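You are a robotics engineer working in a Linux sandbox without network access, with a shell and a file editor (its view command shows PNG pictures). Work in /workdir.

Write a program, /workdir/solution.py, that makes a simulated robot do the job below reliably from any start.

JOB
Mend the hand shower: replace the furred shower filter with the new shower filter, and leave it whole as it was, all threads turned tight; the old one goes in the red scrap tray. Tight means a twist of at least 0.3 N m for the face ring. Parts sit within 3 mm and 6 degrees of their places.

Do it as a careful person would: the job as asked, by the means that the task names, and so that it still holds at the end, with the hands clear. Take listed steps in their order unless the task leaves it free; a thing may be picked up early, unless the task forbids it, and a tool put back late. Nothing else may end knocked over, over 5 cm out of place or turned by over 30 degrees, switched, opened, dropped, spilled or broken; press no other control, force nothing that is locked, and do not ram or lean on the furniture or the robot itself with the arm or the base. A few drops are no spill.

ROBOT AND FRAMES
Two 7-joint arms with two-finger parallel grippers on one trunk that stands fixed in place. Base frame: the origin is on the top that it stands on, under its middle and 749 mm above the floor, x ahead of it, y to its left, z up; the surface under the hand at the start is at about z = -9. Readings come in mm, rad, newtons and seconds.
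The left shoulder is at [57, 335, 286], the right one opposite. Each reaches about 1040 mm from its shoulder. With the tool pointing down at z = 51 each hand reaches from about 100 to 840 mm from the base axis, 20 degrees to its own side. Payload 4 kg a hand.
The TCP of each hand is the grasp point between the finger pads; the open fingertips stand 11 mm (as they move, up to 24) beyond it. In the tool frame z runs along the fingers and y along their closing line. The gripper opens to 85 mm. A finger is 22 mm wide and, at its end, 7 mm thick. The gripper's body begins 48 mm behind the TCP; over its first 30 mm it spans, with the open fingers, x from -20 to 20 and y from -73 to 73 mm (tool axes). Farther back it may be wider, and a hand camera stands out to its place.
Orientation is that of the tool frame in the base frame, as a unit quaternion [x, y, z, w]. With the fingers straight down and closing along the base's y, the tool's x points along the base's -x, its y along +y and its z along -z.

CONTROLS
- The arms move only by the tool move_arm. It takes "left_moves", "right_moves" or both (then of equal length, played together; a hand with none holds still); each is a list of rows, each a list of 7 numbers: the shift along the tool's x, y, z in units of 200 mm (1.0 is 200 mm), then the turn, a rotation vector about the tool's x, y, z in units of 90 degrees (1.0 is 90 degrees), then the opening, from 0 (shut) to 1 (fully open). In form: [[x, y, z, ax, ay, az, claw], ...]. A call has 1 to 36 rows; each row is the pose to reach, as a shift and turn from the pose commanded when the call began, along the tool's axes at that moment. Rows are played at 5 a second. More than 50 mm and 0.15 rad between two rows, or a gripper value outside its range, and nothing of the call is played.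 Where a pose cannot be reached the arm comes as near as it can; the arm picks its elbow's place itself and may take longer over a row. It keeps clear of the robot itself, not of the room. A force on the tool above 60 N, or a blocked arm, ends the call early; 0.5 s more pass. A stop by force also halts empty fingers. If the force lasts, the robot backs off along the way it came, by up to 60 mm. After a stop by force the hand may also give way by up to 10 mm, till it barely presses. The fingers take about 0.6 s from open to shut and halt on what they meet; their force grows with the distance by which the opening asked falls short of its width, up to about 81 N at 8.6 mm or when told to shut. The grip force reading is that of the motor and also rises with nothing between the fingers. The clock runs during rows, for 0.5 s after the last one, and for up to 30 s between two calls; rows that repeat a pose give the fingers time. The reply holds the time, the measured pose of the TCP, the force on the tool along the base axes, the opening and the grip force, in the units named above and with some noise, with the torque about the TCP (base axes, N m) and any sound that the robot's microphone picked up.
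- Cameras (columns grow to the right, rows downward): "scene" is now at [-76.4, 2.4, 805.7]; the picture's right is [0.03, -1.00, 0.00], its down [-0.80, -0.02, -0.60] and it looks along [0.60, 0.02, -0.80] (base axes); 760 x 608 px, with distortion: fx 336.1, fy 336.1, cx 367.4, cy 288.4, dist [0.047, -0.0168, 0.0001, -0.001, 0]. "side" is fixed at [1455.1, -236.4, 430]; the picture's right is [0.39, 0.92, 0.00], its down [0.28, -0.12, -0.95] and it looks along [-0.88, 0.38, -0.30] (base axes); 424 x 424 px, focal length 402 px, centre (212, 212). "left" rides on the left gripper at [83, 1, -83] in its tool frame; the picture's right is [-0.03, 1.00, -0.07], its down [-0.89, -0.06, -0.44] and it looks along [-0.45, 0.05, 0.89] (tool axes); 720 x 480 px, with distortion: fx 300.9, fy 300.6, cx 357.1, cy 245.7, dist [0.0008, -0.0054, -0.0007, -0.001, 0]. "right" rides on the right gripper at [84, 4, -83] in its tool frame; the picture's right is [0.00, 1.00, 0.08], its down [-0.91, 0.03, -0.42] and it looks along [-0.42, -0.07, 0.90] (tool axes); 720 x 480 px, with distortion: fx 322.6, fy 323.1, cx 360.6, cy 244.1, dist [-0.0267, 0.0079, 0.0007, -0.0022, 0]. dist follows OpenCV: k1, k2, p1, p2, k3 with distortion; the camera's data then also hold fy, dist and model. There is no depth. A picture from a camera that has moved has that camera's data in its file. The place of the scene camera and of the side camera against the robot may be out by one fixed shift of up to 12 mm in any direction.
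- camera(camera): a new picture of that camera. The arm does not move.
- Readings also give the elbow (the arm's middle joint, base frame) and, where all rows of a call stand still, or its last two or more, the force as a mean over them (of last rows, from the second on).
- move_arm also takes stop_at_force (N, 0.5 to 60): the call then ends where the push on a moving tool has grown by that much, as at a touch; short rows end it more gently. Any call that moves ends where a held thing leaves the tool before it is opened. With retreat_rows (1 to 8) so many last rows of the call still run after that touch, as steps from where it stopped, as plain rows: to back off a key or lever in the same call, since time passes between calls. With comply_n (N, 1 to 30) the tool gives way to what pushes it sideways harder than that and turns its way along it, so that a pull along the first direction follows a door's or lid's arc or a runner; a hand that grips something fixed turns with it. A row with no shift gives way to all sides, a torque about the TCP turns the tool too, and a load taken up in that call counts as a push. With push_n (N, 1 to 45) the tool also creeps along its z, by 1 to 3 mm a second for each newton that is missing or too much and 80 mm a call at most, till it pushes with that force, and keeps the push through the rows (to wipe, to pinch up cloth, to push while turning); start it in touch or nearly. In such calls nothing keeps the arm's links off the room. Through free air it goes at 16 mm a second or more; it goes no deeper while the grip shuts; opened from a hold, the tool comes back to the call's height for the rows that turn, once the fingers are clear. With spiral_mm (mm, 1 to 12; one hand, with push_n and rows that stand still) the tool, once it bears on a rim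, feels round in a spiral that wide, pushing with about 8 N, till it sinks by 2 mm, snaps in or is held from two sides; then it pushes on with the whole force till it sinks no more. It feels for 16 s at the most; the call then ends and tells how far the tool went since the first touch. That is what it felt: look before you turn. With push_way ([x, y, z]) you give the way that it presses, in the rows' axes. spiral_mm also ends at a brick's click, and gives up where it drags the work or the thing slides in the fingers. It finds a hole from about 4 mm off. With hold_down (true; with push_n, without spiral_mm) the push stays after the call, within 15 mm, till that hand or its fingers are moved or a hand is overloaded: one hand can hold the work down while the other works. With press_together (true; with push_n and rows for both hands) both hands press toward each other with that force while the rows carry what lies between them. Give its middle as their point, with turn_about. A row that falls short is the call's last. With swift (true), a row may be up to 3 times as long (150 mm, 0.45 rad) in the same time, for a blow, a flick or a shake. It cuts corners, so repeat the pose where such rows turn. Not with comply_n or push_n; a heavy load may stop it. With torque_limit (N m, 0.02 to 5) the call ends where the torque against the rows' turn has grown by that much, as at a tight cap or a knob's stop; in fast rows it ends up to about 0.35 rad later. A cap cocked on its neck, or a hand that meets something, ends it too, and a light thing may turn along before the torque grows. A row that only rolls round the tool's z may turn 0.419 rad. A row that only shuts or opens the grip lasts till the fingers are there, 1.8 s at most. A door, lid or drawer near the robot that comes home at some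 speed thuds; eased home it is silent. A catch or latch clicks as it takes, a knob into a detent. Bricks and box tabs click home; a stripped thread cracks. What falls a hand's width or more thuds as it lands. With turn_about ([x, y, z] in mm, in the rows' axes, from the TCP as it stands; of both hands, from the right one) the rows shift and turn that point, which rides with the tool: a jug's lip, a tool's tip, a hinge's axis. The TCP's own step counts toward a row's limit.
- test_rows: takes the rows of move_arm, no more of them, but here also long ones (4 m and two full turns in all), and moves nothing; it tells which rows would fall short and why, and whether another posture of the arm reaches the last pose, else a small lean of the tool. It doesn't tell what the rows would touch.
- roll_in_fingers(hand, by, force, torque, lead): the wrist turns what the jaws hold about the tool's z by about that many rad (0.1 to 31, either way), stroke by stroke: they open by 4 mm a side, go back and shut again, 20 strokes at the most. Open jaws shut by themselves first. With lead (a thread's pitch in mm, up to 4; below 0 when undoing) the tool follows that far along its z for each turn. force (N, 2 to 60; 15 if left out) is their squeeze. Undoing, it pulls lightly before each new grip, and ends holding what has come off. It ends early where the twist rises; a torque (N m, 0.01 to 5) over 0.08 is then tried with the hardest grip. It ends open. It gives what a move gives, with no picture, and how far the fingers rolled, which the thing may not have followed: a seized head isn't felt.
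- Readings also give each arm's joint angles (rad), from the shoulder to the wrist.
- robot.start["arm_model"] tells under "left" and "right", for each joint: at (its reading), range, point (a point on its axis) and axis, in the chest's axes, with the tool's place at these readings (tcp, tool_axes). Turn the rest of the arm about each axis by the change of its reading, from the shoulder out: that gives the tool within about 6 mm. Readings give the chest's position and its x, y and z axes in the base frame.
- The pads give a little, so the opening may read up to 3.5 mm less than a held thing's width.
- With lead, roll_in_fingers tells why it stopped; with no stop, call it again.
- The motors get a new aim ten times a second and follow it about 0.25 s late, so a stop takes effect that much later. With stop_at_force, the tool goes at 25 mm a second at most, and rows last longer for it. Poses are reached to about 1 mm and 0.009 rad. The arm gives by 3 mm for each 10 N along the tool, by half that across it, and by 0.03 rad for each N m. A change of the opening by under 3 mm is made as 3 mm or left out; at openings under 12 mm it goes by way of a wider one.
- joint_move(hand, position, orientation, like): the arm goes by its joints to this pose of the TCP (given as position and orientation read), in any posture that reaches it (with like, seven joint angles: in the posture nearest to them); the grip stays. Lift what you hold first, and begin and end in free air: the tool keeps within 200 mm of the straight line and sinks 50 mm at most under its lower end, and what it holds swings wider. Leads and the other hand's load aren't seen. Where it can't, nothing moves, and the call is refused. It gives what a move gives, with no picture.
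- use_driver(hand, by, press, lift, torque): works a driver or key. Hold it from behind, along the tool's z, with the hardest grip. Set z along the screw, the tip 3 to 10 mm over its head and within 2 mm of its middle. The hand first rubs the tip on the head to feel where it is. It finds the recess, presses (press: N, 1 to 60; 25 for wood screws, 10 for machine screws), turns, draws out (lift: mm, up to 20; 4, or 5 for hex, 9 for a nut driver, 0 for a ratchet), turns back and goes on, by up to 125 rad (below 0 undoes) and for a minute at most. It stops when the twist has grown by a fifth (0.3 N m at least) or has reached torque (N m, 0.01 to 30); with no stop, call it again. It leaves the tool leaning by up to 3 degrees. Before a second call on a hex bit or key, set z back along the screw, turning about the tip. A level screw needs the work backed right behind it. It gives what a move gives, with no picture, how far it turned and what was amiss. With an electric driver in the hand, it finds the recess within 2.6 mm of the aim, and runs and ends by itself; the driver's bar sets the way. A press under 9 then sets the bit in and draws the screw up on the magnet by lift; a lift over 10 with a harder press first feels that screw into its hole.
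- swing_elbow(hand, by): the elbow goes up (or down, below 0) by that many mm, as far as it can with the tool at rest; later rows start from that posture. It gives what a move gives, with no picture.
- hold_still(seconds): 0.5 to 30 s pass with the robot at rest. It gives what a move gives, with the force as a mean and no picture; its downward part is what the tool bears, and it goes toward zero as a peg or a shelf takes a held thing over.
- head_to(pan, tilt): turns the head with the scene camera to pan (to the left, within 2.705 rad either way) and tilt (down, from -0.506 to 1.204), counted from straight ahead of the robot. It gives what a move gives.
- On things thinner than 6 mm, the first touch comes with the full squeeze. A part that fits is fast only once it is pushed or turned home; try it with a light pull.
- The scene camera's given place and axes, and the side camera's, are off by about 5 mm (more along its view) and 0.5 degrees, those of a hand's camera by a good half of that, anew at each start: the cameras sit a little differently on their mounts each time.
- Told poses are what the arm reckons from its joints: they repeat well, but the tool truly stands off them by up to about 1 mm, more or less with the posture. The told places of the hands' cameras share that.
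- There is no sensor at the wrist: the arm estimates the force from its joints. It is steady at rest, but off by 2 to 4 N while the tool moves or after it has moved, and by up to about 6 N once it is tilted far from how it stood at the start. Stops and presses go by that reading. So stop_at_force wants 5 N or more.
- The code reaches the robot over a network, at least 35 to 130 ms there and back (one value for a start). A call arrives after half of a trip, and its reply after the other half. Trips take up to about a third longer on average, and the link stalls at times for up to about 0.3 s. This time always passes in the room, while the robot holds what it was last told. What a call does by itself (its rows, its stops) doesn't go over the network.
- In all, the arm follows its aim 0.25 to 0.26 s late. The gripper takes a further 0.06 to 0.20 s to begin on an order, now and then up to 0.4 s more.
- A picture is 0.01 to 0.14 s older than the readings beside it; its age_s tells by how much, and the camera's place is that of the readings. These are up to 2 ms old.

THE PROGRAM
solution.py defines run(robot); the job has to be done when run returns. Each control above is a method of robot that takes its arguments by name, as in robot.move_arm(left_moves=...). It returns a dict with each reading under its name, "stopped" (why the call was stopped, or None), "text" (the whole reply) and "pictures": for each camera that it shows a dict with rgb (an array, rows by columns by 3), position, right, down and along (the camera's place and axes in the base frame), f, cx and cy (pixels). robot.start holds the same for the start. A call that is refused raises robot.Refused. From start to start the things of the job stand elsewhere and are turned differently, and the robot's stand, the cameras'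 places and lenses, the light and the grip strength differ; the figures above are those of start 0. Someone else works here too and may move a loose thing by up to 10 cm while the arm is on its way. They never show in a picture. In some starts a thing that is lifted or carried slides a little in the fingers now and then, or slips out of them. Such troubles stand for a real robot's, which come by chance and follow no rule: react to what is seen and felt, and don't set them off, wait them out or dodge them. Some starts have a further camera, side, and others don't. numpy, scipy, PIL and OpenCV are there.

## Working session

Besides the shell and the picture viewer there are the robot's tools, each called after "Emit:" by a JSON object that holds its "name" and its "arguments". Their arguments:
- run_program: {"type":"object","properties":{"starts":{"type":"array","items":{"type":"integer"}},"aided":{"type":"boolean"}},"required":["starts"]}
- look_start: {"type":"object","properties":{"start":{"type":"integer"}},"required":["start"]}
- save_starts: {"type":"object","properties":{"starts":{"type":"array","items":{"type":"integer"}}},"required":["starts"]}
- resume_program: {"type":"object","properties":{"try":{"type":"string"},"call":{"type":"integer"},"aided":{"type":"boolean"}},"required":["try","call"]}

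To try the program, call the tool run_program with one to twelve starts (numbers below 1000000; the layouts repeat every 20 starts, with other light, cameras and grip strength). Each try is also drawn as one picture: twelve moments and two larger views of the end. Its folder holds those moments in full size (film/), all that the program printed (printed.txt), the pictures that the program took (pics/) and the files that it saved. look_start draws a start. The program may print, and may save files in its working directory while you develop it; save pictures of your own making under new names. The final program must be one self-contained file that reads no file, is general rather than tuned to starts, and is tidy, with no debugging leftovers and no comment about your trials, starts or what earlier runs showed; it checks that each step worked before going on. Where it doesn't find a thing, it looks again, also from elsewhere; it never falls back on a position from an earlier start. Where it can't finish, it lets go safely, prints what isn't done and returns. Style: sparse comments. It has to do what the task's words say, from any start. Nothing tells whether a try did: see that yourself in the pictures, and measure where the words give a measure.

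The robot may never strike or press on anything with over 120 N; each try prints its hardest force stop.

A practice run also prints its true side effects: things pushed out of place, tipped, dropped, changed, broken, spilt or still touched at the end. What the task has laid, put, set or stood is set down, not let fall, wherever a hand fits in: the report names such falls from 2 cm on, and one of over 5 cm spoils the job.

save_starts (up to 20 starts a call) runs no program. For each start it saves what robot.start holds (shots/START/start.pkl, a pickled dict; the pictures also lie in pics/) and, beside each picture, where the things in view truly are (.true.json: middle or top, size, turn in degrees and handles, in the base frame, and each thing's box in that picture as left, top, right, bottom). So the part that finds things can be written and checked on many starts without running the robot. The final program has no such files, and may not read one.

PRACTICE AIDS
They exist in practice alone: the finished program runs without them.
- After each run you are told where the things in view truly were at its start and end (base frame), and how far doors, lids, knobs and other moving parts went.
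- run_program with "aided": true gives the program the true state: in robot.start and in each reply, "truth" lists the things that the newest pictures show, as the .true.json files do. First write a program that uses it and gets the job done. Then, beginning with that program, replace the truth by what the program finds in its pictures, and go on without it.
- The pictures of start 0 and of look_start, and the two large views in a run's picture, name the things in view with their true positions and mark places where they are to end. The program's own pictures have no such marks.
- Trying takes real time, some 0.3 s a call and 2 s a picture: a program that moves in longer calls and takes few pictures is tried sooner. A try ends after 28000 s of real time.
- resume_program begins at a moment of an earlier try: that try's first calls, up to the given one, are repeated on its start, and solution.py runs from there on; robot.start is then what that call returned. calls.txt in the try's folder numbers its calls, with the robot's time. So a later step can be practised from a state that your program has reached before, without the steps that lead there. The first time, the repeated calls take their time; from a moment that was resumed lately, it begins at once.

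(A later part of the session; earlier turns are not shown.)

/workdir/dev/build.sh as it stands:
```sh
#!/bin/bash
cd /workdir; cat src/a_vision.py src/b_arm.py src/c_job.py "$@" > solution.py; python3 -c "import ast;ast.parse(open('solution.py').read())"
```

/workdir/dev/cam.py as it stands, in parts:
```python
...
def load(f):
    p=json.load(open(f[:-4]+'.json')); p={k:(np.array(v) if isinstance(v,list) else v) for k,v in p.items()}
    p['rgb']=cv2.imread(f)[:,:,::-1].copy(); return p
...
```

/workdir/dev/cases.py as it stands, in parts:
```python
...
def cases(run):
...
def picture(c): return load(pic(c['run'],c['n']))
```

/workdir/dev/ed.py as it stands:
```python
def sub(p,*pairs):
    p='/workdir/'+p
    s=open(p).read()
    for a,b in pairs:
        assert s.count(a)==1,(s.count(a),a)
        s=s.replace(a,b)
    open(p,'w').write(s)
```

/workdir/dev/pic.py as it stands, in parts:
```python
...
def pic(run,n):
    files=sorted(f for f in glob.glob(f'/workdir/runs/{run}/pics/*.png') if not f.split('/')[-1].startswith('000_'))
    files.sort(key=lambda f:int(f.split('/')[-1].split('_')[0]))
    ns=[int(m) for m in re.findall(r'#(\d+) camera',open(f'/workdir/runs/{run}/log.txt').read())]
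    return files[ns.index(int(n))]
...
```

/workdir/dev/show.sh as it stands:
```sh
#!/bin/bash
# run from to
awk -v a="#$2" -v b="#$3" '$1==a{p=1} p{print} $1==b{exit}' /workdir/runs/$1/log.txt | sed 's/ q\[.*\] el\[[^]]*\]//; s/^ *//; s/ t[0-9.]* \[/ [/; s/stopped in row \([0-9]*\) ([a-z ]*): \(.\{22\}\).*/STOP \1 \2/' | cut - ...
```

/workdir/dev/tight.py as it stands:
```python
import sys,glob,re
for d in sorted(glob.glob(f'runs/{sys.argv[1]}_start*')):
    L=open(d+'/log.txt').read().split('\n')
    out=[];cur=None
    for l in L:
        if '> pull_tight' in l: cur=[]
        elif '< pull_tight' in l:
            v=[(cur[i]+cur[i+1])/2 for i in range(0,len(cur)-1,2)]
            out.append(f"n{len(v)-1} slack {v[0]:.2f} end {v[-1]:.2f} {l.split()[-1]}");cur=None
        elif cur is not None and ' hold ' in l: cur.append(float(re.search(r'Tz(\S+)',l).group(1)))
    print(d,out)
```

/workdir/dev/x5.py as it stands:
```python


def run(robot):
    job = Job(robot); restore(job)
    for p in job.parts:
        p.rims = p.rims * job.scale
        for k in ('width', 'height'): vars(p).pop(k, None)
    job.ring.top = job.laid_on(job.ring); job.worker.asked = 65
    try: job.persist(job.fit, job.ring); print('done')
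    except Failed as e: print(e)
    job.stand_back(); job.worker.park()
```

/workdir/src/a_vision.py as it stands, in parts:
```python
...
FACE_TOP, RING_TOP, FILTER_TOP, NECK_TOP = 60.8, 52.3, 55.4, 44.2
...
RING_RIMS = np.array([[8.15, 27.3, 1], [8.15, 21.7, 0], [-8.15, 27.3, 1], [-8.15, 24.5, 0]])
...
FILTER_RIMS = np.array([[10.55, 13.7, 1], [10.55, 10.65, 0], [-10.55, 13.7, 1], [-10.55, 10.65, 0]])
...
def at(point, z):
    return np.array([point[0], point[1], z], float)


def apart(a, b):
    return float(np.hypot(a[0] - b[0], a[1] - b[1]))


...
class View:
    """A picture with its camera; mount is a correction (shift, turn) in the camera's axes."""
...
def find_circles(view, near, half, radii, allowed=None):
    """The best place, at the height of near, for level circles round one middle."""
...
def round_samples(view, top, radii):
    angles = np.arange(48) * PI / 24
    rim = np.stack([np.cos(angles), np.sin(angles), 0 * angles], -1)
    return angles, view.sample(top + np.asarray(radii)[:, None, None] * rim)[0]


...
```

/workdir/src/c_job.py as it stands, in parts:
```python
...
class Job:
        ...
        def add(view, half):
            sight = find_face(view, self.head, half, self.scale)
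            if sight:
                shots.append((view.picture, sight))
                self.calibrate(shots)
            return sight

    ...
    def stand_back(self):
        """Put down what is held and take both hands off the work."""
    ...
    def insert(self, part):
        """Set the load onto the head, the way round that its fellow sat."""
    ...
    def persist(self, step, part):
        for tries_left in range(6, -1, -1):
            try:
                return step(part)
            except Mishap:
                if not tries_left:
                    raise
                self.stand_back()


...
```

```bash
cd /workdir && python3 - <<'EOF'
import sys; sys.path.insert(0,'dev')
from ed import sub
sub('src/c_job.py',
("""        for tries_left in range(6, -1, -1):
            try:
                return step(part)
            except Mishap:
                if not tries_left:
                    raise
                self.stand_back()
""","""        \"\"\"Repeat a step after a mishap; from the second one on, check how the part lies.\"\"\"
        for attempt in range(6):
            with suppress(Mishap):
                return step(part)
            self.stand_back()
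            if attempt:
                part.lost = part.fell = True
        return step(part)
"""))
EOF
dev/build.sh /tmp/st2.py dev/x5.py dev/log.py
```

```text
(no output)
```

Emit:
{"name": "resume_program", "arguments": {"try": "018_start40", "call": 263, "aided": true}}

```text
start 40: the program ran to its end; ended at 926 s after 321 calls; force stops 0; side effects: none; picture: runs/043_start40/film.png
truly, at the start (base frame, mm): new shower filter middle [373.0, 60.0, 9.0], turned 153.0 degrees; spray face middle [515.0, 8.0, 49.0], turned 7.0 degrees; face ring middle [515.0, 8.0, 41.0], turned 7.0 degrees; red scrap tray top [736.0, 142.0, 3.0], turned -30.0 degrees; hand shower body middle [586.0, 17.0, 25.0], turned 7.0 degrees; bin liner roll middle [448.0, 354.0, 76.0], turned 131.0 degrees; shower repair board middle [538.0, 48.0, 12.0], turned 7.0 degrees; shampoo dispenser bottle middle [234.0, -332.0, 56.0], turned -19.0 degrees
truly, at the end (base frame, mm): new shower filter middle [516.0, 8.0, 42.0], turned 100.0 degrees; spray face middle [515.0, 9.0, 49.0], turned 126.0 degrees; face ring middle [515.0, 9.0, 41.0], turned -73.0 degrees; furred shower filter middle [732.0, 143.0, 13.0], turned 22.0 degrees; red scrap tray top [736.0, 141.0, 3.0], turned -30.0 degrees; bin liner roll middle [448.0, 354.0, 76.0], turned 131.0 degrees; hand shower leaflet middle [814.0, 365.0, 124.0], turned 9.0 degrees; shampoo dispenser bottle middle [234.0, -332.0, 56.0], turned -19.0 degrees
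#20 the shower's head is not as it should be
#161 the face ring does not go into its place
done
```

```bash
cd /workdir && cp -r src bak/src_044 && dev/build.sh dev/log.py
```

```text
(no output)
```

Emit:
{"name": "run_program", "arguments": {"starts": [64,65,66,67,68,69,70,71,72,73,74,75]}}

```text
start 64: the program ran to its end; ended at 503 s after 345 calls; force stops 0; side effects: none; picture: runs/044_start64/film.png
truly, at the start (base frame, mm): new shower filter middle [467.0, 46.0, 13.0], turned 131.0 degrees; spray face middle [548.0, -49.0, 54.0], turned -2.0 degrees; face ring middle [548.0, -49.0, 46.0], turned -2.0 degrees; red scrap tray top [778.0, 25.0, 6.0], turned 90.0 degrees; hand shower body middle [620.0, -52.0, 30.0], turned -2.0 degrees; shower repair board middle [578.0, -13.0, 17.0], turned -2.0 degrees
truly, at the end (base frame, mm): new shower filter middle [546.0, -49.0, 46.0], turned 91.0 degrees; spray face middle [547.0, -49.0, 54.0], turned -2.0 degrees; face ring middle [547.0, -48.0, 46.0], turned 125.0 degrees; furred shower filter middle [771.0, 28.0, 17.0], turned 9.0 degrees; red scrap tray top [778.0, 24.0, 6.0], turned 90.0 degrees; wrapped toilet roll middle [843.0, -360.0, 45.0], turned -155.0 degrees
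The hand shower is mended.

start 65: the program ran to its end; ended at 509 s after 337 calls; force stops 0; side effects: none; picture: runs/044_start65/film.png
truly, at the start (base frame, mm): new shower filter middle [475.0, 69.0, 15.0], turned 144.0 degrees; spray face middle [535.0, -49.0, 57.0], turned 3.0 degrees; face ring middle [535.0, -49.0, 48.0], turned 3.0 degrees; red scrap tray top [770.0, 35.0, 8.0], turned 18.0 degrees; shampoo dispenser bottle middle [454.0, 277.0, 62.0], turned -162.0 degrees; hand shower body middle [609.0, -46.0, 32.0], turned 3.0 degrees; hand shower leaflet middle [799.0, 279.0, 129.0], turned 4.0 degrees; shower repair board middle [562.0, -9.0, 19.0], turned 3.0 degrees; red scrap tray middle [770.0, 35.0, 14.0], turned 18.0 degrees
truly, at the end (base frame, mm): new shower filter middle [537.0, -49.0, 49.0], turned -178.0 degrees; spray face middle [536.0, -49.0, 57.0], turned 2.0 degrees; face ring middle [536.0, -49.0, 48.0], turned -122.0 degrees; furred shower filter middle [773.0, 32.0, 18.0], turned 11.0 degrees; red scrap tray top [770.0, 35.0, 8.0], turned 18.0 degrees; shampoo dispenser bottle middle [454.0, 277.0, 62.0], turned -162.0 degrees; hand shower leaflet middle [799.0, 279.0, 129.0], turned 4.0 degrees; coffee water tank middle [857.0, -333.0, 91.0], turned -161.0 degrees
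#173 the new filter is no longer where it was seen
The hand shower is mended.

start 66: the program ran to its end; ended at 700 s after 499 calls; force stops 0; side effects: none; picture: runs/044_start66/film.png
truly, at the start (base frame, mm): new shower filter middle [304.0, -11.0, 15.0], turned 150.0 degrees; spray face middle [460.0, -50.0, 59.0], turned -7.0 degrees; face ring middle [460.0, -50.0, 50.0], turned -7.0 degrees; red scrap tray top [752.0, 15.0, 9.0], turned 74.0 degrees; hand shower body middle [536.0, -59.0, 33.0], turned -7.0 degrees; bin liner roll middle [229.0, 302.0, 82.0], turned 171.0 degrees; shower repair board middle [494.0, -14.0, 19.0], turned -7.0 degrees; china tooth beaker middle [491.0, 283.0, 42.0], turned 124.0 degrees
truly, at the end (base frame, mm): new shower filter middle [460.0, -51.0, 51.0], turned 172.0 degrees; spray face middle [460.0, -50.0, 59.0], turned -7.0 degrees; face ring middle [460.0, -50.0, 50.0], turned 28.0 degrees; furred shower filter middle [760.0, 5.0, 20.0], turned 6.0 degrees; red scrap tray top [753.0, 14.0, 9.0], turned 74.0 degrees; china tooth beaker middle [491.0, 283.0, 42.0], turned 124.0 degrees; bin liner roll middle [229.0, 302.0, 82.0], turned 171.0 degrees; hand shower leaflet middle [801.0, 234.0, 129.0], turned -6.0 degrees
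The hand shower is mended.

start 67: the program ran to its end; ended at 703 s after 476 calls; force stops 0; side effects: none; picture: runs/044_start67/film.png
truly, at the start (base frame, mm): new shower filter middle [311.0, 46.0, 9.0], turned -134.0 degrees; spray face middle [471.0, -60.0, 49.0], turned -4.0 degrees; face ring middle [471.0, -60.0, 41.0], turned -4.0 degrees; red scrap tray top [712.0, 0.0, 2.0], turned 38.0 degrees; hand shower body middle [543.0, -66.0, 25.0], turned -4.0 degrees; tonic bottle middle [532.0, 287.0, 66.0], turned 30.0 degrees; shower repair board middle [502.0, -26.0, 12.0], turned -4.0 degrees; red scrap tray middle [712.0, 0.0, 9.0], turned 38.0 degrees
truly, at the end (base frame, mm): new shower filter middle [469.0, -62.0, 42.0], turned -93.0 degrees; spray face middle [469.0, -61.0, 49.0], turned -2.0 degrees; face ring middle [469.0, -61.0, 41.0], turned 79.0 degrees; furred shower filter middle [717.0, 1.0, 13.0], turned 9.0 degrees; red scrap tray top [712.0, -1.0, 2.0], turned 38.0 degrees; tonic bottle middle [532.0, 287.0, 66.0], turned 30.0 degrees; hand shower body middle [541.0, -67.0, 25.0], turned -5.0 degrees
#99 the face ring slipped out of the fingers
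The hand shower is mended.

start 68: the program ran to its end; ended at 501 s after 349 calls; force stops 0; side effects: none; picture: runs/044_start68/film.png
truly, at the start (base frame, mm): new shower filter middle [486.0, 209.0, 11.0], turned 43.0 degrees; spray face middle [336.0, 196.0, 54.0], turned -122.0 degrees; face ring middle [336.0, 196.0, 45.0], turned -122.0 degrees; red scrap tray top [292.0, -99.0, 4.0], turned 88.0 degrees; hand shower body middle [296.0, 131.0, 28.0], turned -122.0 degrees; red scrap tray middle [292.0, -99.0, 11.0], turned 88.0 degrees; shower repair board middle [354.0, 150.0, 15.0], turned -122.0 degrees; hand shower leaflet middle [462.0, -244.0, 125.0], turned -123.0 degrees; lotion dispenser bottle middle [663.0, 26.0, 53.0], turned 36.0 degrees
truly, at the end (base frame, mm): new shower filter middle [336.0, 195.0, 46.0], turned 60.0 degrees; spray face middle [336.0, 195.0, 54.0], turned -121.0 degrees; face ring middle [336.0, 195.0, 45.0], turned 29.0 degrees; furred shower filter middle [292.0, -100.0, 15.0], turned -107.0 degrees; red scrap tray top [292.0, -99.0, 4.0], turned 88.0 degrees; hand shower leaflet middle [462.0, -244.0, 125.0], turned -123.0 degrees; hand shower body middle [296.0, 131.0, 28.0], turned -122.0 degrees; shower repair board middle [354.0, 150.0, 15.0], turned -122.0 degrees
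The hand shower is mended.

start 69: the program ran to its end; ended at 595 s after 434 calls; force stops 0; side effects: none; picture: runs/044_start69/film.png
truly, at the start (base frame, mm): new shower filter middle [442.0, 55.0, 15.0], turned 155.0 degrees; spray face middle [508.0, -66.0, 56.0], turned -8.0 degrees; face ring middle [508.0, -66.0, 48.0], turned -8.0 degrees; red scrap tray top [756.0, -33.0, 9.0], turned -48.0 degrees; hand shower body middle [580.0, -76.0, 32.0], turned -8.0 degrees; china tooth beaker middle [500.0, 268.0, 42.0], turned 146.0 degrees; shower repair board middle [541.0, -33.0, 19.0], turned -8.0 degrees
truly, at the end (base frame, mm): new shower filter middle [509.0, -66.0, 49.0], turned 173.0 degrees; spray face middle [508.0, -66.0, 56.0], turned 172.0 degrees; face ring middle [508.0, -66.0, 48.0], turned 112.0 degrees; furred shower filter middle [771.0, -31.0, 19.0], turned 30.0 degrees; red scrap tray top [757.0, -33.0, 9.0], turned -48.0 degrees; china tooth beaker middle [500.0, 268.0, 42.0], turned 146.0 degrees; hand shower body middle [580.0, -76.0, 32.0], turned -8.0 degrees
#145 the left hand did not get there: it fell short of [500. 400. 320.]
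#267 the face ring slipped out of the fingers
The hand shower is mended.

start 70: the program ran to its end; ended at 533 s after 384 calls; force stops 0; side effects: none; picture: runs/044_start70/film.png
truly, at the start (base frame, mm): new shower filter middle [387.0, 66.0, 11.0], turned 70.0 degrees; spray face middle [516.0, 26.0, 54.0], turned 11.0 degrees; face ring middle [516.0, 26.0, 45.0], turned 11.0 degrees; red scrap tray top [742.0, 182.0, 4.0], turned -25.0 degrees; hand shower body middle [591.0, 40.0, 28.0], turned 11.0 degrees; shower repair board middle [538.0, 71.0, 14.0], turned 11.0 degrees; hand shower leaflet middle [768.0, 399.0, 124.0], turned 12.0 degrees; red scrap tray middle [742.0, 182.0, 10.0], turned -25.0 degrees
truly, at the end (base frame, mm): new shower filter middle [516.0, 26.0, 46.0], turned 99.0 degrees; spray face middle [516.0, 26.0, 54.0], turned 10.0 degrees; face ring middle [516.0, 26.0, 45.0], turned 36.0 degrees; furred shower filter middle [742.0, 182.0, 14.0], turned 24.0 degrees; red scrap tray top [742.0, 182.0, 4.0], turned -25.0 degrees; hand shower leaflet middle [768.0, 399.0, 124.0], turned 12.0 degrees
The hand shower is mended.

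start 71: the program ran to its end; ended at 268 s after 174 calls; force stops 0; side effects: none; picture: runs/044_start71/film.png
truly, at the start (base frame, mm): new shower filter middle [438.0, 131.0, 11.0], turned 41.0 degrees; spray face middle [448.0, 62.0, 51.0], turned 8.0 degrees; face ring middle [448.0, 62.0, 43.0], turned 8.0 degrees; red scrap tray top [675.0, 163.0, 5.0], turned 67.0 degrees; hand shower body middle [518.0, 72.0, 27.0], turned 8.0 degrees; shower repair board middle [470.0, 102.0, 15.0], turned 8.0 degrees; red scrap tray middle [675.0, 163.0, 12.0], turned 67.0 degrees; hand shower leaflet middle [734.0, 436.0, 126.0], turned 7.0 degrees
truly, at the end (base frame, mm): new shower filter middle [438.0, 131.0, 11.0], turned 41.0 degrees; spray face middle [350.0, 143.0, 9.0], turned 8.0 degrees; face ring middle [339.0, 46.0, 9.0], turned 176.0 degrees; furred shower filter middle [447.0, 62.0, 44.0], turned 8.0 degrees; red scrap tray top [675.0, 163.0, 5.0], turned 67.0 degrees; hand shower leaflet middle [734.0, 436.0, 126.0], turned 7.0 degrees; red scrap tray middle [675.0, 163.0, 12.0], turned 67.0 degrees; shower repair board middle [470.0, 102.0, 15.0], turned 8.0 degrees; hand shower body middle [518.0, 72.0, 27.0], turned 8.0 degrees
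#172 the furred filter is not in sight
Stopped: the furred filter is not in sight. Not done: put the furred filter in the scrap tray; put the new filter in; put the spray face back; screw the face ring on tight.

start 72: the program ran to its end; ended at 525 s after 342 calls; force stops 0; side effects: none; picture: runs/044_start72/film.png
truly, at the start (base frame, mm): new shower filter middle [502.0, 130.0, 11.0], turned -32.0 degrees; spray face middle [550.0, 42.0, 54.0], turned 8.0 degrees; face ring middle [550.0, 42.0, 46.0], turned 8.0 degrees; red scrap tray top [785.0, 179.0, 4.0], turned -6.0 degrees; hand shower body middle [626.0, 52.0, 29.0], turned 8.0 degrees; shower repair board middle [574.0, 85.0, 15.0], turned 8.0 degrees
truly, at the end (base frame, mm): new shower filter middle [552.0, 41.0, 47.0], turned 7.0 degrees; spray face middle [552.0, 41.0, 54.0], turned 8.0 degrees; face ring middle [552.0, 42.0, 46.0], turned 20.0 degrees; furred shower filter middle [790.0, 188.0, 15.0], turned 21.0 degrees; red scrap tray top [785.0, 179.0, 4.0], turned -6.0 degrees
The hand shower is mended.

start 73: the program ran to its end; ended at 525 s after 368 calls; force stops 0; side effects: none; picture: runs/044_start73/film.png
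truly, at the start (base frame, mm): new shower filter middle [389.0, 11.0, 16.0], turned 79.0 degrees; spray face middle [473.0, -95.0, 58.0], turned -12.0 degrees; face ring middle [473.0, -95.0, 50.0], turned -12.0 degrees; red scrap tray top [748.0, -92.0, 9.0], turned -133.0 degrees; china tooth beaker middle [519.0, 237.0, 42.0], turned -31.0 degrees; shower repair board middle [509.0, -63.0, 20.0], turned -12.0 degrees; hand shower body middle [546.0, -111.0, 33.0], turned -12.0 degrees
truly, at the end (base frame, mm): new shower filter middle [472.0, -95.0, 51.0], turned 81.0 degrees; spray face middle [472.0, -95.0, 58.0], turned -13.0 degrees; face ring middle [472.0, -95.0, 50.0], turned 132.0 degrees; furred shower filter middle [752.0, -83.0, 20.0], turned 4.0 degrees; red scrap tray top [748.0, -92.0, 9.0], turned -133.0 degrees; china tooth beaker middle [519.0, 237.0, 42.0], turned -31.0 degrees; hand shower body middle [545.0, -111.0, 33.0], turned -13.0 degrees
The hand shower is mended.

start 74: the program ran to its end; ended at 511 s after 350 calls; force stops 0; side effects: none; picture: runs/044_start74/film.png
truly, at the start (base frame, mm): new shower filter middle [461.0, -57.0, 12.0], turned 145.0 degrees; spray face middle [502.0, -156.0, 55.0], turned -11.0 degrees; face ring middle [502.0, -156.0, 46.0], turned -11.0 degrees; red scrap tray top [789.0, -126.0, 5.0], turned 75.0 degrees; wrapped toilet roll middle [459.0, -428.0, 43.0], turned -27.0 degrees; hand shower body middle [576.0, -170.0, 29.0], turned -11.0 degrees; shower repair board middle [538.0, -123.0, 16.0], turned -11.0 degrees; china tooth beaker middle [630.0, -474.0, 38.0], turned 120.0 degrees; shampoo dispenser bottle middle [574.0, 160.0, 58.0], turned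 -21.0 degrees
truly, at the end (base frame, mm): new shower filter middle [503.0, -156.0, 47.0], turned 168.0 degrees; spray face middle [503.0, -156.0, 55.0], turned -8.0 degrees; face ring middle [502.0, -156.0, 46.0], turned -98.0 degrees; furred shower filter middle [788.0, -121.0, 15.0], turned 5.0 degrees; red scrap tray top [789.0, -127.0, 5.0], turned 75.0 degrees; wrapped toilet roll middle [459.0, -428.0, 43.0], turned -27.0 degrees; china tooth beaker middle [630.0, -474.0, 38.0], turned 120.0 degrees; hand shower body middle [577.0, -170.0, 29.0], turned -11.0 degrees; shampoo dispenser bottle middle [574.0, 160.0, 58.0], turned -21.0 degrees; shower repair board middle [538.0, -123.0, 16.0], turned -11.0 degrees
The hand shower is mended.

start 75: the program ran to its end; ended at 507 s after 368 calls; force stops 0; side effects: none; picture: runs/044_start75/film.png
truly, at the start (base frame, mm): new shower filter middle [250.0, -21.0, 13.0], turned -125.0 degrees; spray face middle [421.0, 4.0, 54.0], turned 11.0 degrees; face ring middle [421.0, 4.0, 46.0], turned 11.0 degrees; red scrap tray top [634.0, 125.0, 7.0], turned 170.0 degrees; bin liner roll middle [326.0, 325.0, 80.0], turned 108.0 degrees; hand shower leaflet middle [705.0, 383.0, 128.0], turned 10.0 degrees; red scrap tray middle [634.0, 125.0, 13.0], turned 170.0 degrees; hand shower body middle [492.0, 17.0, 30.0], turned 11.0 degrees; shower repair board middle [442.0, 46.0, 17.0], turned 11.0 degrees
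truly, at the end (base frame, mm): new shower filter middle [421.0, 5.0, 47.0], turned -167.0 degrees; spray face middle [420.0, 4.0, 54.0], turned 9.0 degrees; face ring middle [421.0, 4.0, 46.0], turned 122.0 degrees; furred shower filter middle [633.0, 125.0, 17.0], turned 26.0 degrees; red scrap tray top [634.0, 124.0, 7.0], turned 170.0 degrees; bin liner roll middle [326.0, 325.0, 80.0], turned 108.0 degrees; hand shower leaflet middle [705.0, 383.0, 128.0], turned 10.0 degrees; red scrap tray middle [634.0, 124.0, 13.0], turned 170.0 degrees
The hand shower is mended.
```

```bash
cd /workdir && awk '/> scrap/{f=1} f' runs/044_start71/log.txt | grep -vE '#.* (move|hold)' | sed 's/^ *//' | cut -c1-140 | head -24; cat dev/pic.py; ls runs/044_start71/pics | grep png | tr '\n' ' '; grep 'calibrate' runs/044_start71/log.txt | tail -1
```

```text
> scrap furred filter
> locate furred filter
> look_over furred filter [447.7, 61.5, 53.9]
#140 camera left [368.0, 44.5, 180.0]
= see furred filter view [447.7, 61.5, 53.9] 25 -> None
> look_over furred filter [447.3, 61.0, 53.9] 10
#142 camera left [366.7, 45.3, 181.0]
= see furred filter view [447.3, 61.0, 53.9] 10 -> None
> release_handle
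> search_board furred filter
#151 camera left [275.2, 51.1, 313.4]
= see furred filter view [355.3, 67.9, 20.7] 240 <function Job.search_board.<locals>.<lambda> at 0x7fa03ae9bc40> -> None
#153 camera left [165.2, 44.6, 312.7]
= see furred filter view [245.3, 62.2, 20.7] 240 <function Job.search_board.<locals>.<lambda> at 0x7fa03ae9bc40> -> None
#155 camera left [393.0, 77.7, 313.0]
= see furred filter view [473.8, 94.0, 20.7] 240 <function Job.search_board.<locals>.<lambda> at 0x7fa03ae9bc40> -> None
#157 camera left [507.7, 116.1, 314.0]
= see furred filter view [588.3, 132.1, 20.7] 240 <function Job.search_board.<locals>.<lambda> at 0x7fa03ae9bc40> -> None
#159 camera left [285.5, -19.6, 313.1]
= see furred filter view [365.7, -2.1, 20.7] 240 <function Job.search_board.<locals>.<lambda> at 0x7fa03ae9bc40> -> None
#161 camera left [261.9, 139.8, 313.4]
= see furred filter view [342.2, 157.2, 20.7] 240 <function Job.search_board.<locals>.<lambda> at 0x7fa03ae9bc40> -> None
> recover furred filter
#163 camera left [367.3, 44.4, 220.0]
import sys,glob,re
def pic(run,n):
    files=sorted(f for f in glob.glob(f'/workdir/runs/{run}/pics/*.png') if not f.split('/')[-1].startswith('000_'))
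    files.sort(key=lambda f:int(f.split('/')[-1].split('_')[0]))
    ns=[int(m) for m in re.findall(r'#(\d+) camera',open(f'/workdir/runs/{run}/log.txt').read())]
    return files[ns.index(int(n))]
if __name__=='__main__':
    print(' '.join(pic(*a.split(':')) for a in sys.argv[1:]))
000_left.png 000_right.png 000_scene.png 000_side.png 008_scene.png 011_left.png 014_left.png 016_left.png 018_left.png 021_left.png 023_left.png 037_left.png 041_left.png 054_left.png 062_left.png 075_left.png 085_left.png 112_left.png 114_left.png 118_left.png 124_left.png 137_left.png 139_left.png 142_left.png 144_left.png 148_left.png 153_left.png 165_left.png 167_left.png 170_left.png 180_left.png 182_left.png 184_left.png 186_left.png 188_left.png 190_left.png 192_left.png 195_left.png 197_left.png 199_left.png 203_left.png      = calibrate [1.3203, -0.4085, 2.4182, -0.001, 0.0007, 0.0035] [447.7, 61.5, 59.1] 8.09 0.9672
```

```bash
cd /workdir && python3 dev/tight.py 044; awk '/> sits_well face ring/{f=1} f' runs/044_start66/log.txt | grep -E '^\s*[<>!]' | awk '{$1=$1};1' | tr '\n' ';' | sed 's/> //g' | cut -c1-1800; echo; grep -E '^\s*#(13[7-9]|14[0-9]) ' runs/044_start69/log.txt | sed 's/^ *//' | cut -c1-260
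```

```text
runs/044_start64 ['n5 slack -0.08 end 0.98 True']
runs/044_start65 ['n4 slack -0.06 end 0.80 True']
runs/044_start66 ['n10 slack 0.01 end 0.97 True', 'n13 slack 0.18 end 1.11 True', 'n12 slack 0.10 end 1.06 True']
runs/044_start67 ['n24 slack -0.03 end 0.83 True']
runs/044_start68 ['n6 slack -0.08 end 0.97 True']
runs/044_start69 ['n6 slack -0.04 end 0.97 True', 'n8 slack 0.07 end 1.06 True']
runs/044_start70 ['n15 slack -0.20 end 0.82 True']
runs/044_start71 []
runs/044_start72 ['n4 slack 0.04 end 1.40 True']
runs/044_start73 ['n7 slack -0.03 end 1.04 True']
runs/044_start74 ['n4 slack 0.08 end 1.09 True']
runs/044_start75 ['n10 slack -0.14 end 0.83 True']
sits_well face ring;find_head spray face;< find_head S([460.5, -51.7, 67.7] yaw -6.4 tilt 0.3 sc 1.00);screw_on 3.20;grip_ring -1.55 3.20 20;grip_ring -1.55 2.35 20;grip_ring -1.55 1.50 20;grip_ring -1.55 0.65 20;grip_ring -1.55 0.50 20;pull_tight;grip_ring 0.00 0.00 55;< pull_tight True;let_go;straighten_face;find_head spray face;< find_head S([460.7, -48.9, 67.5] yaw -2.4 tilt 0.2 sc 1.00);let_go;screw_on 0.00;grip_ring -1.55 0.50 20;pull_tight;grip_ring 0.00 0.00 55;< pull_tight True;let_go;find_head spray face;< find_head S([459.7, -50.9, 67.8] yaw -10.6 tilt 0.1 sc 1.00);let_go;screw_on 0.00;grip_ring -1.55 0.50 20;pull_tight;grip_ring 0.00 0.00 55;< pull_tight True;let_go;press face ring 49.21 7;< press -0.21;< sits_well True;stand_back;release_handle;

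#137 move r t205.8 [459.9 -2.0 93.9] [-7.5 0.1 -0.2] F[1.0 0.1 -1.3] Tz0.13 op27.0 gf42.8 q[0.3 0.8 -0.7 1.5 0.6 1.0 1.8] el[359 -248 570]
#138 move r t206.8 [461.0 -1.9 75.5] [-7.6 -0.1 0.4] F[0.7 0.0 -0.4] Tz0.14 op27.0 gf43.1 q[0.3 0.9 -0.7 1.6 0.6 1.0 1.8] el[366 -245 562]
#139 move r t207.9 [445.4 18.7 74.3] [-7.7 -0.1 -0.2] F[0.5 -0.5 -0.8] Tz0.1 op27.0 gf43.4 q[0.4 0.9 -0.7 1.5 0.6 1.0 1.8] el[361 -226 561]
#140 move l t209.3 [602.8 -69.9 49.0] [172.5 -0.2 23.0] F[-0.5 -1.5 0.1] Tz-0.13 op31.9 gf0.1 q[0.4 1.0 -0.2 1.1 -0.3 0.9 -0.1] el[396 196 500]
#141 move l t210.8 [608.9 -20.3 169.3] [172.4 0.2 22.8] F[-0.6 0.0 0.2] Tz-0.15 op31.9 gf0.0 q[0.3 0.9 -0.1 1.1 -0.3 1.1 -0.2] el[362 236 563]
#142 move l t212.6 [555.0 16.3 320.4] [172.6 0.2 22.8] F[-0.1 -0.7 0.8] Tz-0.22 op31.9 gf0.0 q[0.3 0.6 -0.2 1.1 -0.3 1.4 -0.2] el[287 270 635]
#143 move l t213.9 [554.6 15.6 319.2] [172.4 -0.4 -0.1] F[-2.2 0.1 0.7] Tz-0.04 op31.9 gf0.1 q[0.6 0.7 -0.0 0.8 0.0 1.7 -0.4] el[296 189 604]
#144 move l t214.7 [553.7 19.9 319.2] [172.4 -0.4 -0.1] F[-2.3 -0.7 1.1] Tz-0.05 op31.9 gf0.2 q[0.6 0.7 -0.0 0.8 0.0 1.6 -0.4] el[294 192 607] left hand out of reach, approached as far as the arm can: row 1 (row 1: the arm would meet the other arm; shor
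#145 move l t215.4 [553.8 19.9 319.3] [172.4 -0.4 -0.1] F[-2.3 -0.6 1.2] Tz-0.04 op31.9 gf0.1 q[0.6 0.7 -0.0 0.8 0.0 1.6 -0.4] el[294 192 607] left hand out of reach, approached as far as the arm can: row 1 (row 1: the arm would meet the other arm; shor
#146 move r t217.0 [445.4 18.9 75.3] [-7.7 -0.1 -0.2] F[0.2 0.5 -0.1] Tz0.09 op27.0 gf43.4 q[0.5 0.8 -0.5 1.5 0.4 0.9 1.9] el[334 -202 578]
#147 move r t219.1 [313.8 -89.7 76.5] [-7.7 0.4 -0.1] F[1.1 -0.4 -0.3] Tz0.04 op27.0 gf43.4 q[0.4 0.5 -0.5 2.1 0.4 0.6 1.8] el[259 -252 648]
#148 move r t222.6 [314.5 -89.7 40.3] [-7.6 0.4 -0.3] F[-0.3 -0.1 -0.2] Tz0.13 op27.0 gf43.2 q[0.5 0.6 -0.4 2.2 0.5 0.5 1.7] el[280 -228 630] stopped in row 15 (right hand): the force on the tool changed by as much as was asked; the commanded pose now 
#149 move r t224.1 [314.6 -89.6 40.3] [-7.6 0.4 -0.3] F[0.2 0.1 -1.0] Tz0.12 op38.8 gf0.0 q[0.5 0.6 -0.4 2.2 0.5 0.5 1.7] el[280 -228 629]
```

```bash
cd /workdir && python3 - <<'EOF'
import sys; sys.path.insert(0,'dev')
from pic import pic
import cv2,numpy as np
a=cv2.imread(pic('044_start71',140)); b=cv2.resize(a[150:330,270:450],None,fx=2.667,fy=2.667)[:480]
cv2.imwrite('v/a.png',np.hstack([a,b]))
EOF
cat dev/cases.py
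```

```text
import sys,re,glob,numpy as np
sys.path.insert(0,'/workdir/dev')
from cam import load
from pic import pic
def cases(run):
    mount=None; scale=1; n=None; truth={}; head=None; op=None; pend=[]
    for l in open(f'/workdir/runs/{run}/log.txt'):
        m=re.search(r'= calibrate (\[.*?\]) (\[.*?\]) (\S+) (\S+)',l)
        if m: mount=np.array(eval(m[1])); head=np.array(eval(m[2])); scale=float(m[4])
        m=re.search(r'#(\d+) camera',l)
        if m: n=int(m[1])
        m=re.search(r' op([\d.]+) gf([\d.]+)',l)
        if m: op=float(m[2])
        m=re.search(r' T (.*?) (\[.*\])',l)
        if m: truth[m[1]]=eval(m[2])
        m=re.search(r'= see (.*?) view (\[.*?\]) (\S+) -> (.*)',l)
        if m: yield dict(run=run,n=n,part=m[1],near=np.array(eval(m[2])),half=float(m[3]),res=m[4],mount=mount,scale=scale,truth=dict(truth),head=head,gf=op)
def picture(c): return load(pic(c['run'],c['n']))
```

View /workdir/v/a.png

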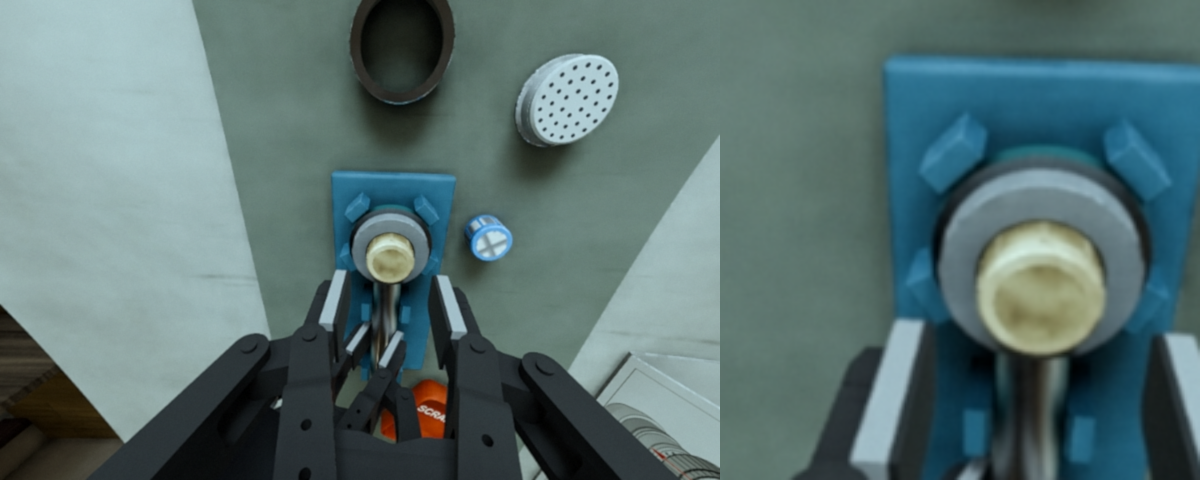

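```bash
cd /workdir && cat > dev/margins.py <<'EOF'
import sys,glob,re,pickle,numpy as np
sys.path.insert(0,'/workdir/dev'); sys.path.insert(0,'/workdir/src')
from cases import *
from a_vision import *
from multiprocessing import Pool
def one(run):
    out=[]; white=None
    for c in cases(run):
        if c['mount'] is None: continue
        if c['part']=='spray face':
            if white is None and c['res']!='None':
                v=View(picture(c),c['mount']); white=np.median(round_samples(v,c['head'],[2.9,8.6,14.3])[1].reshape(-1,3),0)
            continue
        v=View(picture(c),c['mount']); radii=(RING_RIMS if 'ring' in c['part'] else FILTER_RIMS)[:2,1]*c['scale']
        s=find_circles(v,c['near'],c['half'],radii)
        rgb=round_samples(v,s.top,[radii.mean()])[1].mean((0,1))
        out.append(dict(run=run,n=c['n'],part=c['part'],half=c['half'],score=s.score,rgb=rgb,white=white,ok=c['res']!='None',head=apart(s.top,c['head'])<8,z=c['near'][2]))
    return out
if __name__=='__main__':
    cv2.setNumThreads(1)
    runs=[d.split('/')[-1] for p in sys.argv[1:] for d in sorted(glob.glob(f'/workdir/runs/{p}_start*'))]
    with Pool(6) as P: R=sum(P.map(one,runs),[])
    pickle.dump(R,open('/tmp/margins.pkl','wb'))
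EOF
nproc; python3 dev/margins.py 016 017 018 039 044 && python3 - <<'EOF'
import pickle,numpy as np
R=pickle.load(open('/tmp/margins.pkl','rb'))
for part in ('furred filter','new filter','face ring'):
  for big in (True,False):
    for head in (True,False):
      r=[x for x in R if x['part']==part and (x['half']>=10)==big and x['head']==head and x['half']!=3.5]
      s=np.array([x['score'] for x in r]); q=np.array([x['rgb'][0]/x['rgb'][2] for x in r if x['ok']]); w=np.array([x['rgb'][0]/x['rgb'][2]*x['white'][2]/x['white'][0] for x in r if x['ok']])
      if len(r): print(part,'wide' if big else 'near','head' if head else 'off',len(r),'score',np.sort(s)[:6].round(2),np.median(s).round(2),'ratio',q.min().round(2),q.max().round(2),'norm',w.min().round(2),w.max().round(2))
for x in R:
  if not x['ok'] and x['half']!=3.5: print(x['run'],x['n'],x['part'],x['half'],round(x['score'],2),x['rgb'].round(),x['white'].round())
w=np.array([x['white'][0]/x['white'][2] for x in R]); print(w.min(),w.max())
EOF
```

```text
2
furred filter wide head 104 score [0.66 0.67 0.67 0.68 0.69 0.69] 0.74 ratio 1.22 2.14 norm 1.21 2.06
furred filter wide off 53 score [0.71 0.73 0.74 0.74 0.74 0.74] 0.78 ratio 1.22 1.91 norm 1.23 1.82
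furred filter near head 102 score [0.47 0.47 0.48 0.48 0.49 0.49] 0.64 ratio 1.29 2.8 norm 1.28 2.69
furred filter near off 4 score [0.56 0.61 0.67 0.7 ] 0.64 ratio 1.35 1.84 norm 1.44 1.86
new filter wide head 101 score [0.75 0.76 0.76 0.77 0.78 0.8 ] 0.85 ratio 0.09 0.69 norm 0.1 0.68
new filter wide off 110 score [0.02 0.03 0.05 0.08 0.77 0.78] 0.84 ratio 0.3 0.75 norm 0.32 0.75
new filter near head 27 score [0.7  0.73 0.75 0.75 0.76 0.77] 0.79 ratio 0.05 0.32 norm 0.05 0.33
new filter near off 103 score [0.02 0.04 0.05 0.75 0.75 0.76] 0.84 ratio 0.05 0.69 norm 0.05 0.69Traceback (most recent call last):
  File "<stdin>", line 7, in <module>
TypeError: 'NoneType' object is not subscriptable
```

```bash
cd /workdir && python3 - <<'EOF'
import pickle,numpy as np
R=pickle.load(open('/tmp/margins.pkl','rb'))
for part in ('face ring',):
  for big in (True,False):
    for head in (True,False):
      r=[x for x in R if x['part']==part and (x['half']>=10)==big and x['head']==head and x['half']!=3.5]
      s=np.array([x['score'] for x in r])
      if len(r): print(part,'wide' if big else 'near','head' if head else 'off',len(r),'score',np.sort(s)[:10].round(2),np.median(s).round(2))
for x in R:
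  if not x['ok'] and x['half']!=3.5: print(x['run'],x['n'],x['part'],x['half'],round(x['score'],2),x['rgb'].round(),None if x['white'] is None else x['white'].round())
w=np.array([x['white'][0]/x['white'][2] for x in R if x['white'] is not None]); print(w.min(),w.max())
EOF
```

```text
face ring wide head 107 score [0.57 0.65 0.67 0.67 0.68 0.68 0.69 0.69 0.69 0.69] 0.72
face ring wide off 158 score [0.08 0.09 0.62 0.63 0.64 0.65 0.66 0.67 0.67 0.68] 0.81
face ring near head 133 score [0.6  0.61 0.61 0.62 0.62 0.63 0.63 0.63 0.63 0.63] 0.68
face ring near off 101 score [0.1  0.47 0.5  0.51 0.51 0.51 0.54 0.55 0.56 0.58] 0.73
017_start24 180 new filter 5.0 0.02 [89. 92. 74.] [176. 177. 163.]
017_start24 183 new filter 25.0 0.02 [132. 135. 111.] [176. 177. 163.]
017_start25 228 face ring 25.0 0.08 [116. 126. 103.] [180. 186. 177.]
018_start48 175 new filter 5.0 0.04 [107. 110.  93.] [200. 198. 198.]
018_start48 178 new filter 25.0 0.03 [118. 120. 102.] [200. 198. 198.]
039_start52 237 face ring 5.0 0.1 [100. 105.  90.] [181. 181. 177.]
039_start52 240 face ring 25.0 0.09 [104. 109.  93.] [181. 181. 177.]
044_start64 165 new filter 25.0 0.05 [138. 151. 141.] [222. 233. 233.]
044_start65 173 new filter 5.0 0.05 [136. 150. 144.] [197. 210. 217.]
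044_start65 176 new filter 25.0 0.08 [124. 137. 130.] [197. 210. 217.]
044_start71 140 furred filter 25.0 0.77 [171. 181. 152.] [169. 197. 206.]
044_start71 142 furred filter 10.0 0.75 [161. 170. 144.] [169. 197. 206.]
044_start71 172 furred filter 25.0 0.8 [ 91. 158. 208.] [169. 197. 206.]
0.81947213 1.1431819
```

```bash
cd /workdir && cat > dev/false.py <<'EOF'
import sys,glob,re,pickle,numpy as np
sys.path.insert(0,'/workdir/dev'); sys.path.insert(0,'/workdir/src')
from cases import *
from a_vision import *
import collections
S=collections.defaultdict(list)
for run in [d.split('/')[-1] for p in sys.argv[1:] for d in sorted(glob.glob(f'/workdir/runs/{p}_start*'))]:
    seen=set()
    for c in cases(run):
        if c['mount'] is None or c['half']<10 or c['res']=='None': continue
        on=apart(c['near'],c['head'])<8
        if (c['part'],on) in seen: continue
        seen.add((c['part'],on))
        v=View(picture(c),c['mount']); s=c['scale']; board=c['head'][2]-FACE_TOP*s
        for name,rims,top in (('ring',RING_RIMS,RING_TOP+3.2),('filter',FILTER_RIMS,FILTER_TOP)):
            if name in c['part']: continue
            z=board+(top if on else 2*rims[0,0])*s
            S[(name,'on',c['part'],'head' if on else 'board')].append(find_circles(v,at(c['near'],z),10 if on else 25,rims[:2,1]*s).score)
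for k,v in S.items(): print(k,len(v),np.median(v).round(2),np.sort(v)[-4:].round(2))
EOF
python3 dev/false.py 018 039 044; python3 - <<'EOF'
import pickle,numpy as np
R=pickle.load(open('/tmp/margins.pkl','rb'))
for x in sorted([x for x in R if x['ok'] and x['half']!=3.5],key=lambda x:x['score']-(0.57 if x['half']>=10 else 0.42))[:8]: print(x['run'],x['n'],x['part'],x['half'],round(x['score'],2),x['head'])
EOF
dev/show.sh 044_start69 262 330 | grep -vE '^#.* (hold|camera)' | awk 'NR<12 || !/^#/' | cut -c1-130 | head -60
```

```text
('filter', 'on', 'face ring', 'head') 36 0.29 [0.3  0.32 0.32 0.33]
('filter', 'on', 'face ring', 'board') 36 0.46 [0.54 0.56 0.6  0.6 ]
('ring', 'on', 'spray face', 'head') 36 0.52 [0.55 0.56 0.57 0.57]
('filter', 'on', 'spray face', 'head') 36 0.25 [0.26 0.26 0.26 0.27]
('ring', 'on', 'spray face', 'board') 36 0.62 [0.67 0.67 0.67 0.68]
('filter', 'on', 'spray face', 'board') 36 0.31 [0.43 0.44 0.46 0.47]
('ring', 'on', 'furred filter', 'head') 35 0.52 [0.58 0.58 0.6  0.61]
('ring', 'on', 'furred filter', 'board') 35 0.27 [0.32 0.33 0.34 0.36]
('ring', 'on', 'new filter', 'board') 35 0.23 [0.27 0.3  0.31 0.32]
('ring', 'on', 'new filter', 'head') 35 0.52 [0.57 0.57 0.57 0.58]
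044_start69 270 face ring 10.0 0.57 True
039_start58 102 face ring 25.0 0.62 False
018_start42 148 furred filter 5.0 0.47 True
018_start51 251 face ring 5.0 0.47 False
044_start64 139 furred filter 5.0 0.47 True
016_start16 261 face ring 25.0 0.63 False
039_start62 140 furred filter 5.0 0.48 True
039_start63 145 furred filter 5.0 0.48 True
= see face ring view [401.1, -50.6, 21.1] 5 -> S([400.9, -50.7, 21.1] yaw 0.0 tilt 0.0 sc 0.74)
> lift face ring [400.9, -50.7, 21.1]
#263 move r [401.8 -50.5 35.8] [-7.6 -0.2 -0.2] F[0.0 0.9 -0.2] Tz0.01 op53.6 gf42.9
> insert face ring
> carry [507.6, -64.3, 64.7] -0.13
#264 move r [401.5 -50.7 63.3] [-7.6 -0.2 -0.2] F[-1.0 0.5 -1.1] Tz0.05 op53.6 gf42.7
#265 move r [429.5 -53.6 63.3] [-7.5 0.4 0.2] F[0.2 -1.0 0.0] Tz0.01 op53.6 gf42.2
#266 move r [429.5 -54.6 99.1] [-7.8 -0.3 0.0] F[-1.5 1.1 -0.7] Tz-0.13 op53.6 gf43.6
#267 move r [508.1 -64.4 98.8] [-7.7 0.0 0.0] F[-0.1 0.3 -0.8] Tz0.16 op47.9 gf0.1 STOP 5 the held thing left th
! carry Mishap the face ring slipped out of the fingers
! insert Mishap the face ring slipped out of the fingers
! fit Mishap the face ring slipped out of the fingers
> stand_back
> release_handle
> fit face ring
> locate face ring
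> look_over face ring [507.6, -64.3, 59.5] 10
= see face ring view [507.6, -64.3, 59.5] 10 -> S([511.2, -63.3, 59.5] yaw 0.0 tilt 0.0 sc 0.57)
< look_over S([511.2, -63.3, 59.5] yaw 0.0 tilt 0.0 sc 0.57)
< locate S([511.2, -63.3, 59.5] yaw 0.0 tilt 0.0 sc 0.57)
> sits_well face ring
> find_head spray face
= see spray face view [507.6, -64.3, 64.7] 20 -> S([508.7, -63.6, 64.7] yaw -11.2 tilt 0.2 sc 1.00)
= head [508.7, -63.6, 64.7]
< find_head S([508.7, -63.6, 64.7] yaw -11.2 tilt 0.2 sc 1.00)
> screw_on 3.20
> grip_ring 1.55 3.20 20
= see spray face view [508.7, -63.6, 64.7] 6 -> S([508.9, -63.7, 64.8] yaw -11.2 tilt 0.3 sc 1.00)
> grip_ring 1.55 2.35 20
= see spray face view [508.9, -63.7, 64.7] 6 -> S([508.7, -66.6, 64.6] yaw -7.6 tilt 0.3 sc 0.89)
> grip_ring 1.55 1.50 20
= see spray face view [508.7, -66.6, 64.7] 6 -> S([509.7, -65.9, 64.2] yaw -1.8 tilt 0.4 sc 1.00)
> grip_ring 1.55 0.65 20
= see spray face view [509.7, -65.9, 64.7] 6 -> S([509.3, -64.8, 64.5] yaw 20.6 tilt 0.4 sc 1.00)
> grip_ring 1.55 0.50 20
= see spray face view [509.3, -64.8, 64.7] 6 -> S([509.5, -64.8, 64.8] yaw 20.5 tilt 0.3 sc 1.00)
> grip_ring 1.55 0.50 20
= see spray face view [509.5, -64.8, 64.7] 6 -> S([509.3, -65.4, 65.0] yaw 20.6 tilt 0.4 sc 1.00)
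```

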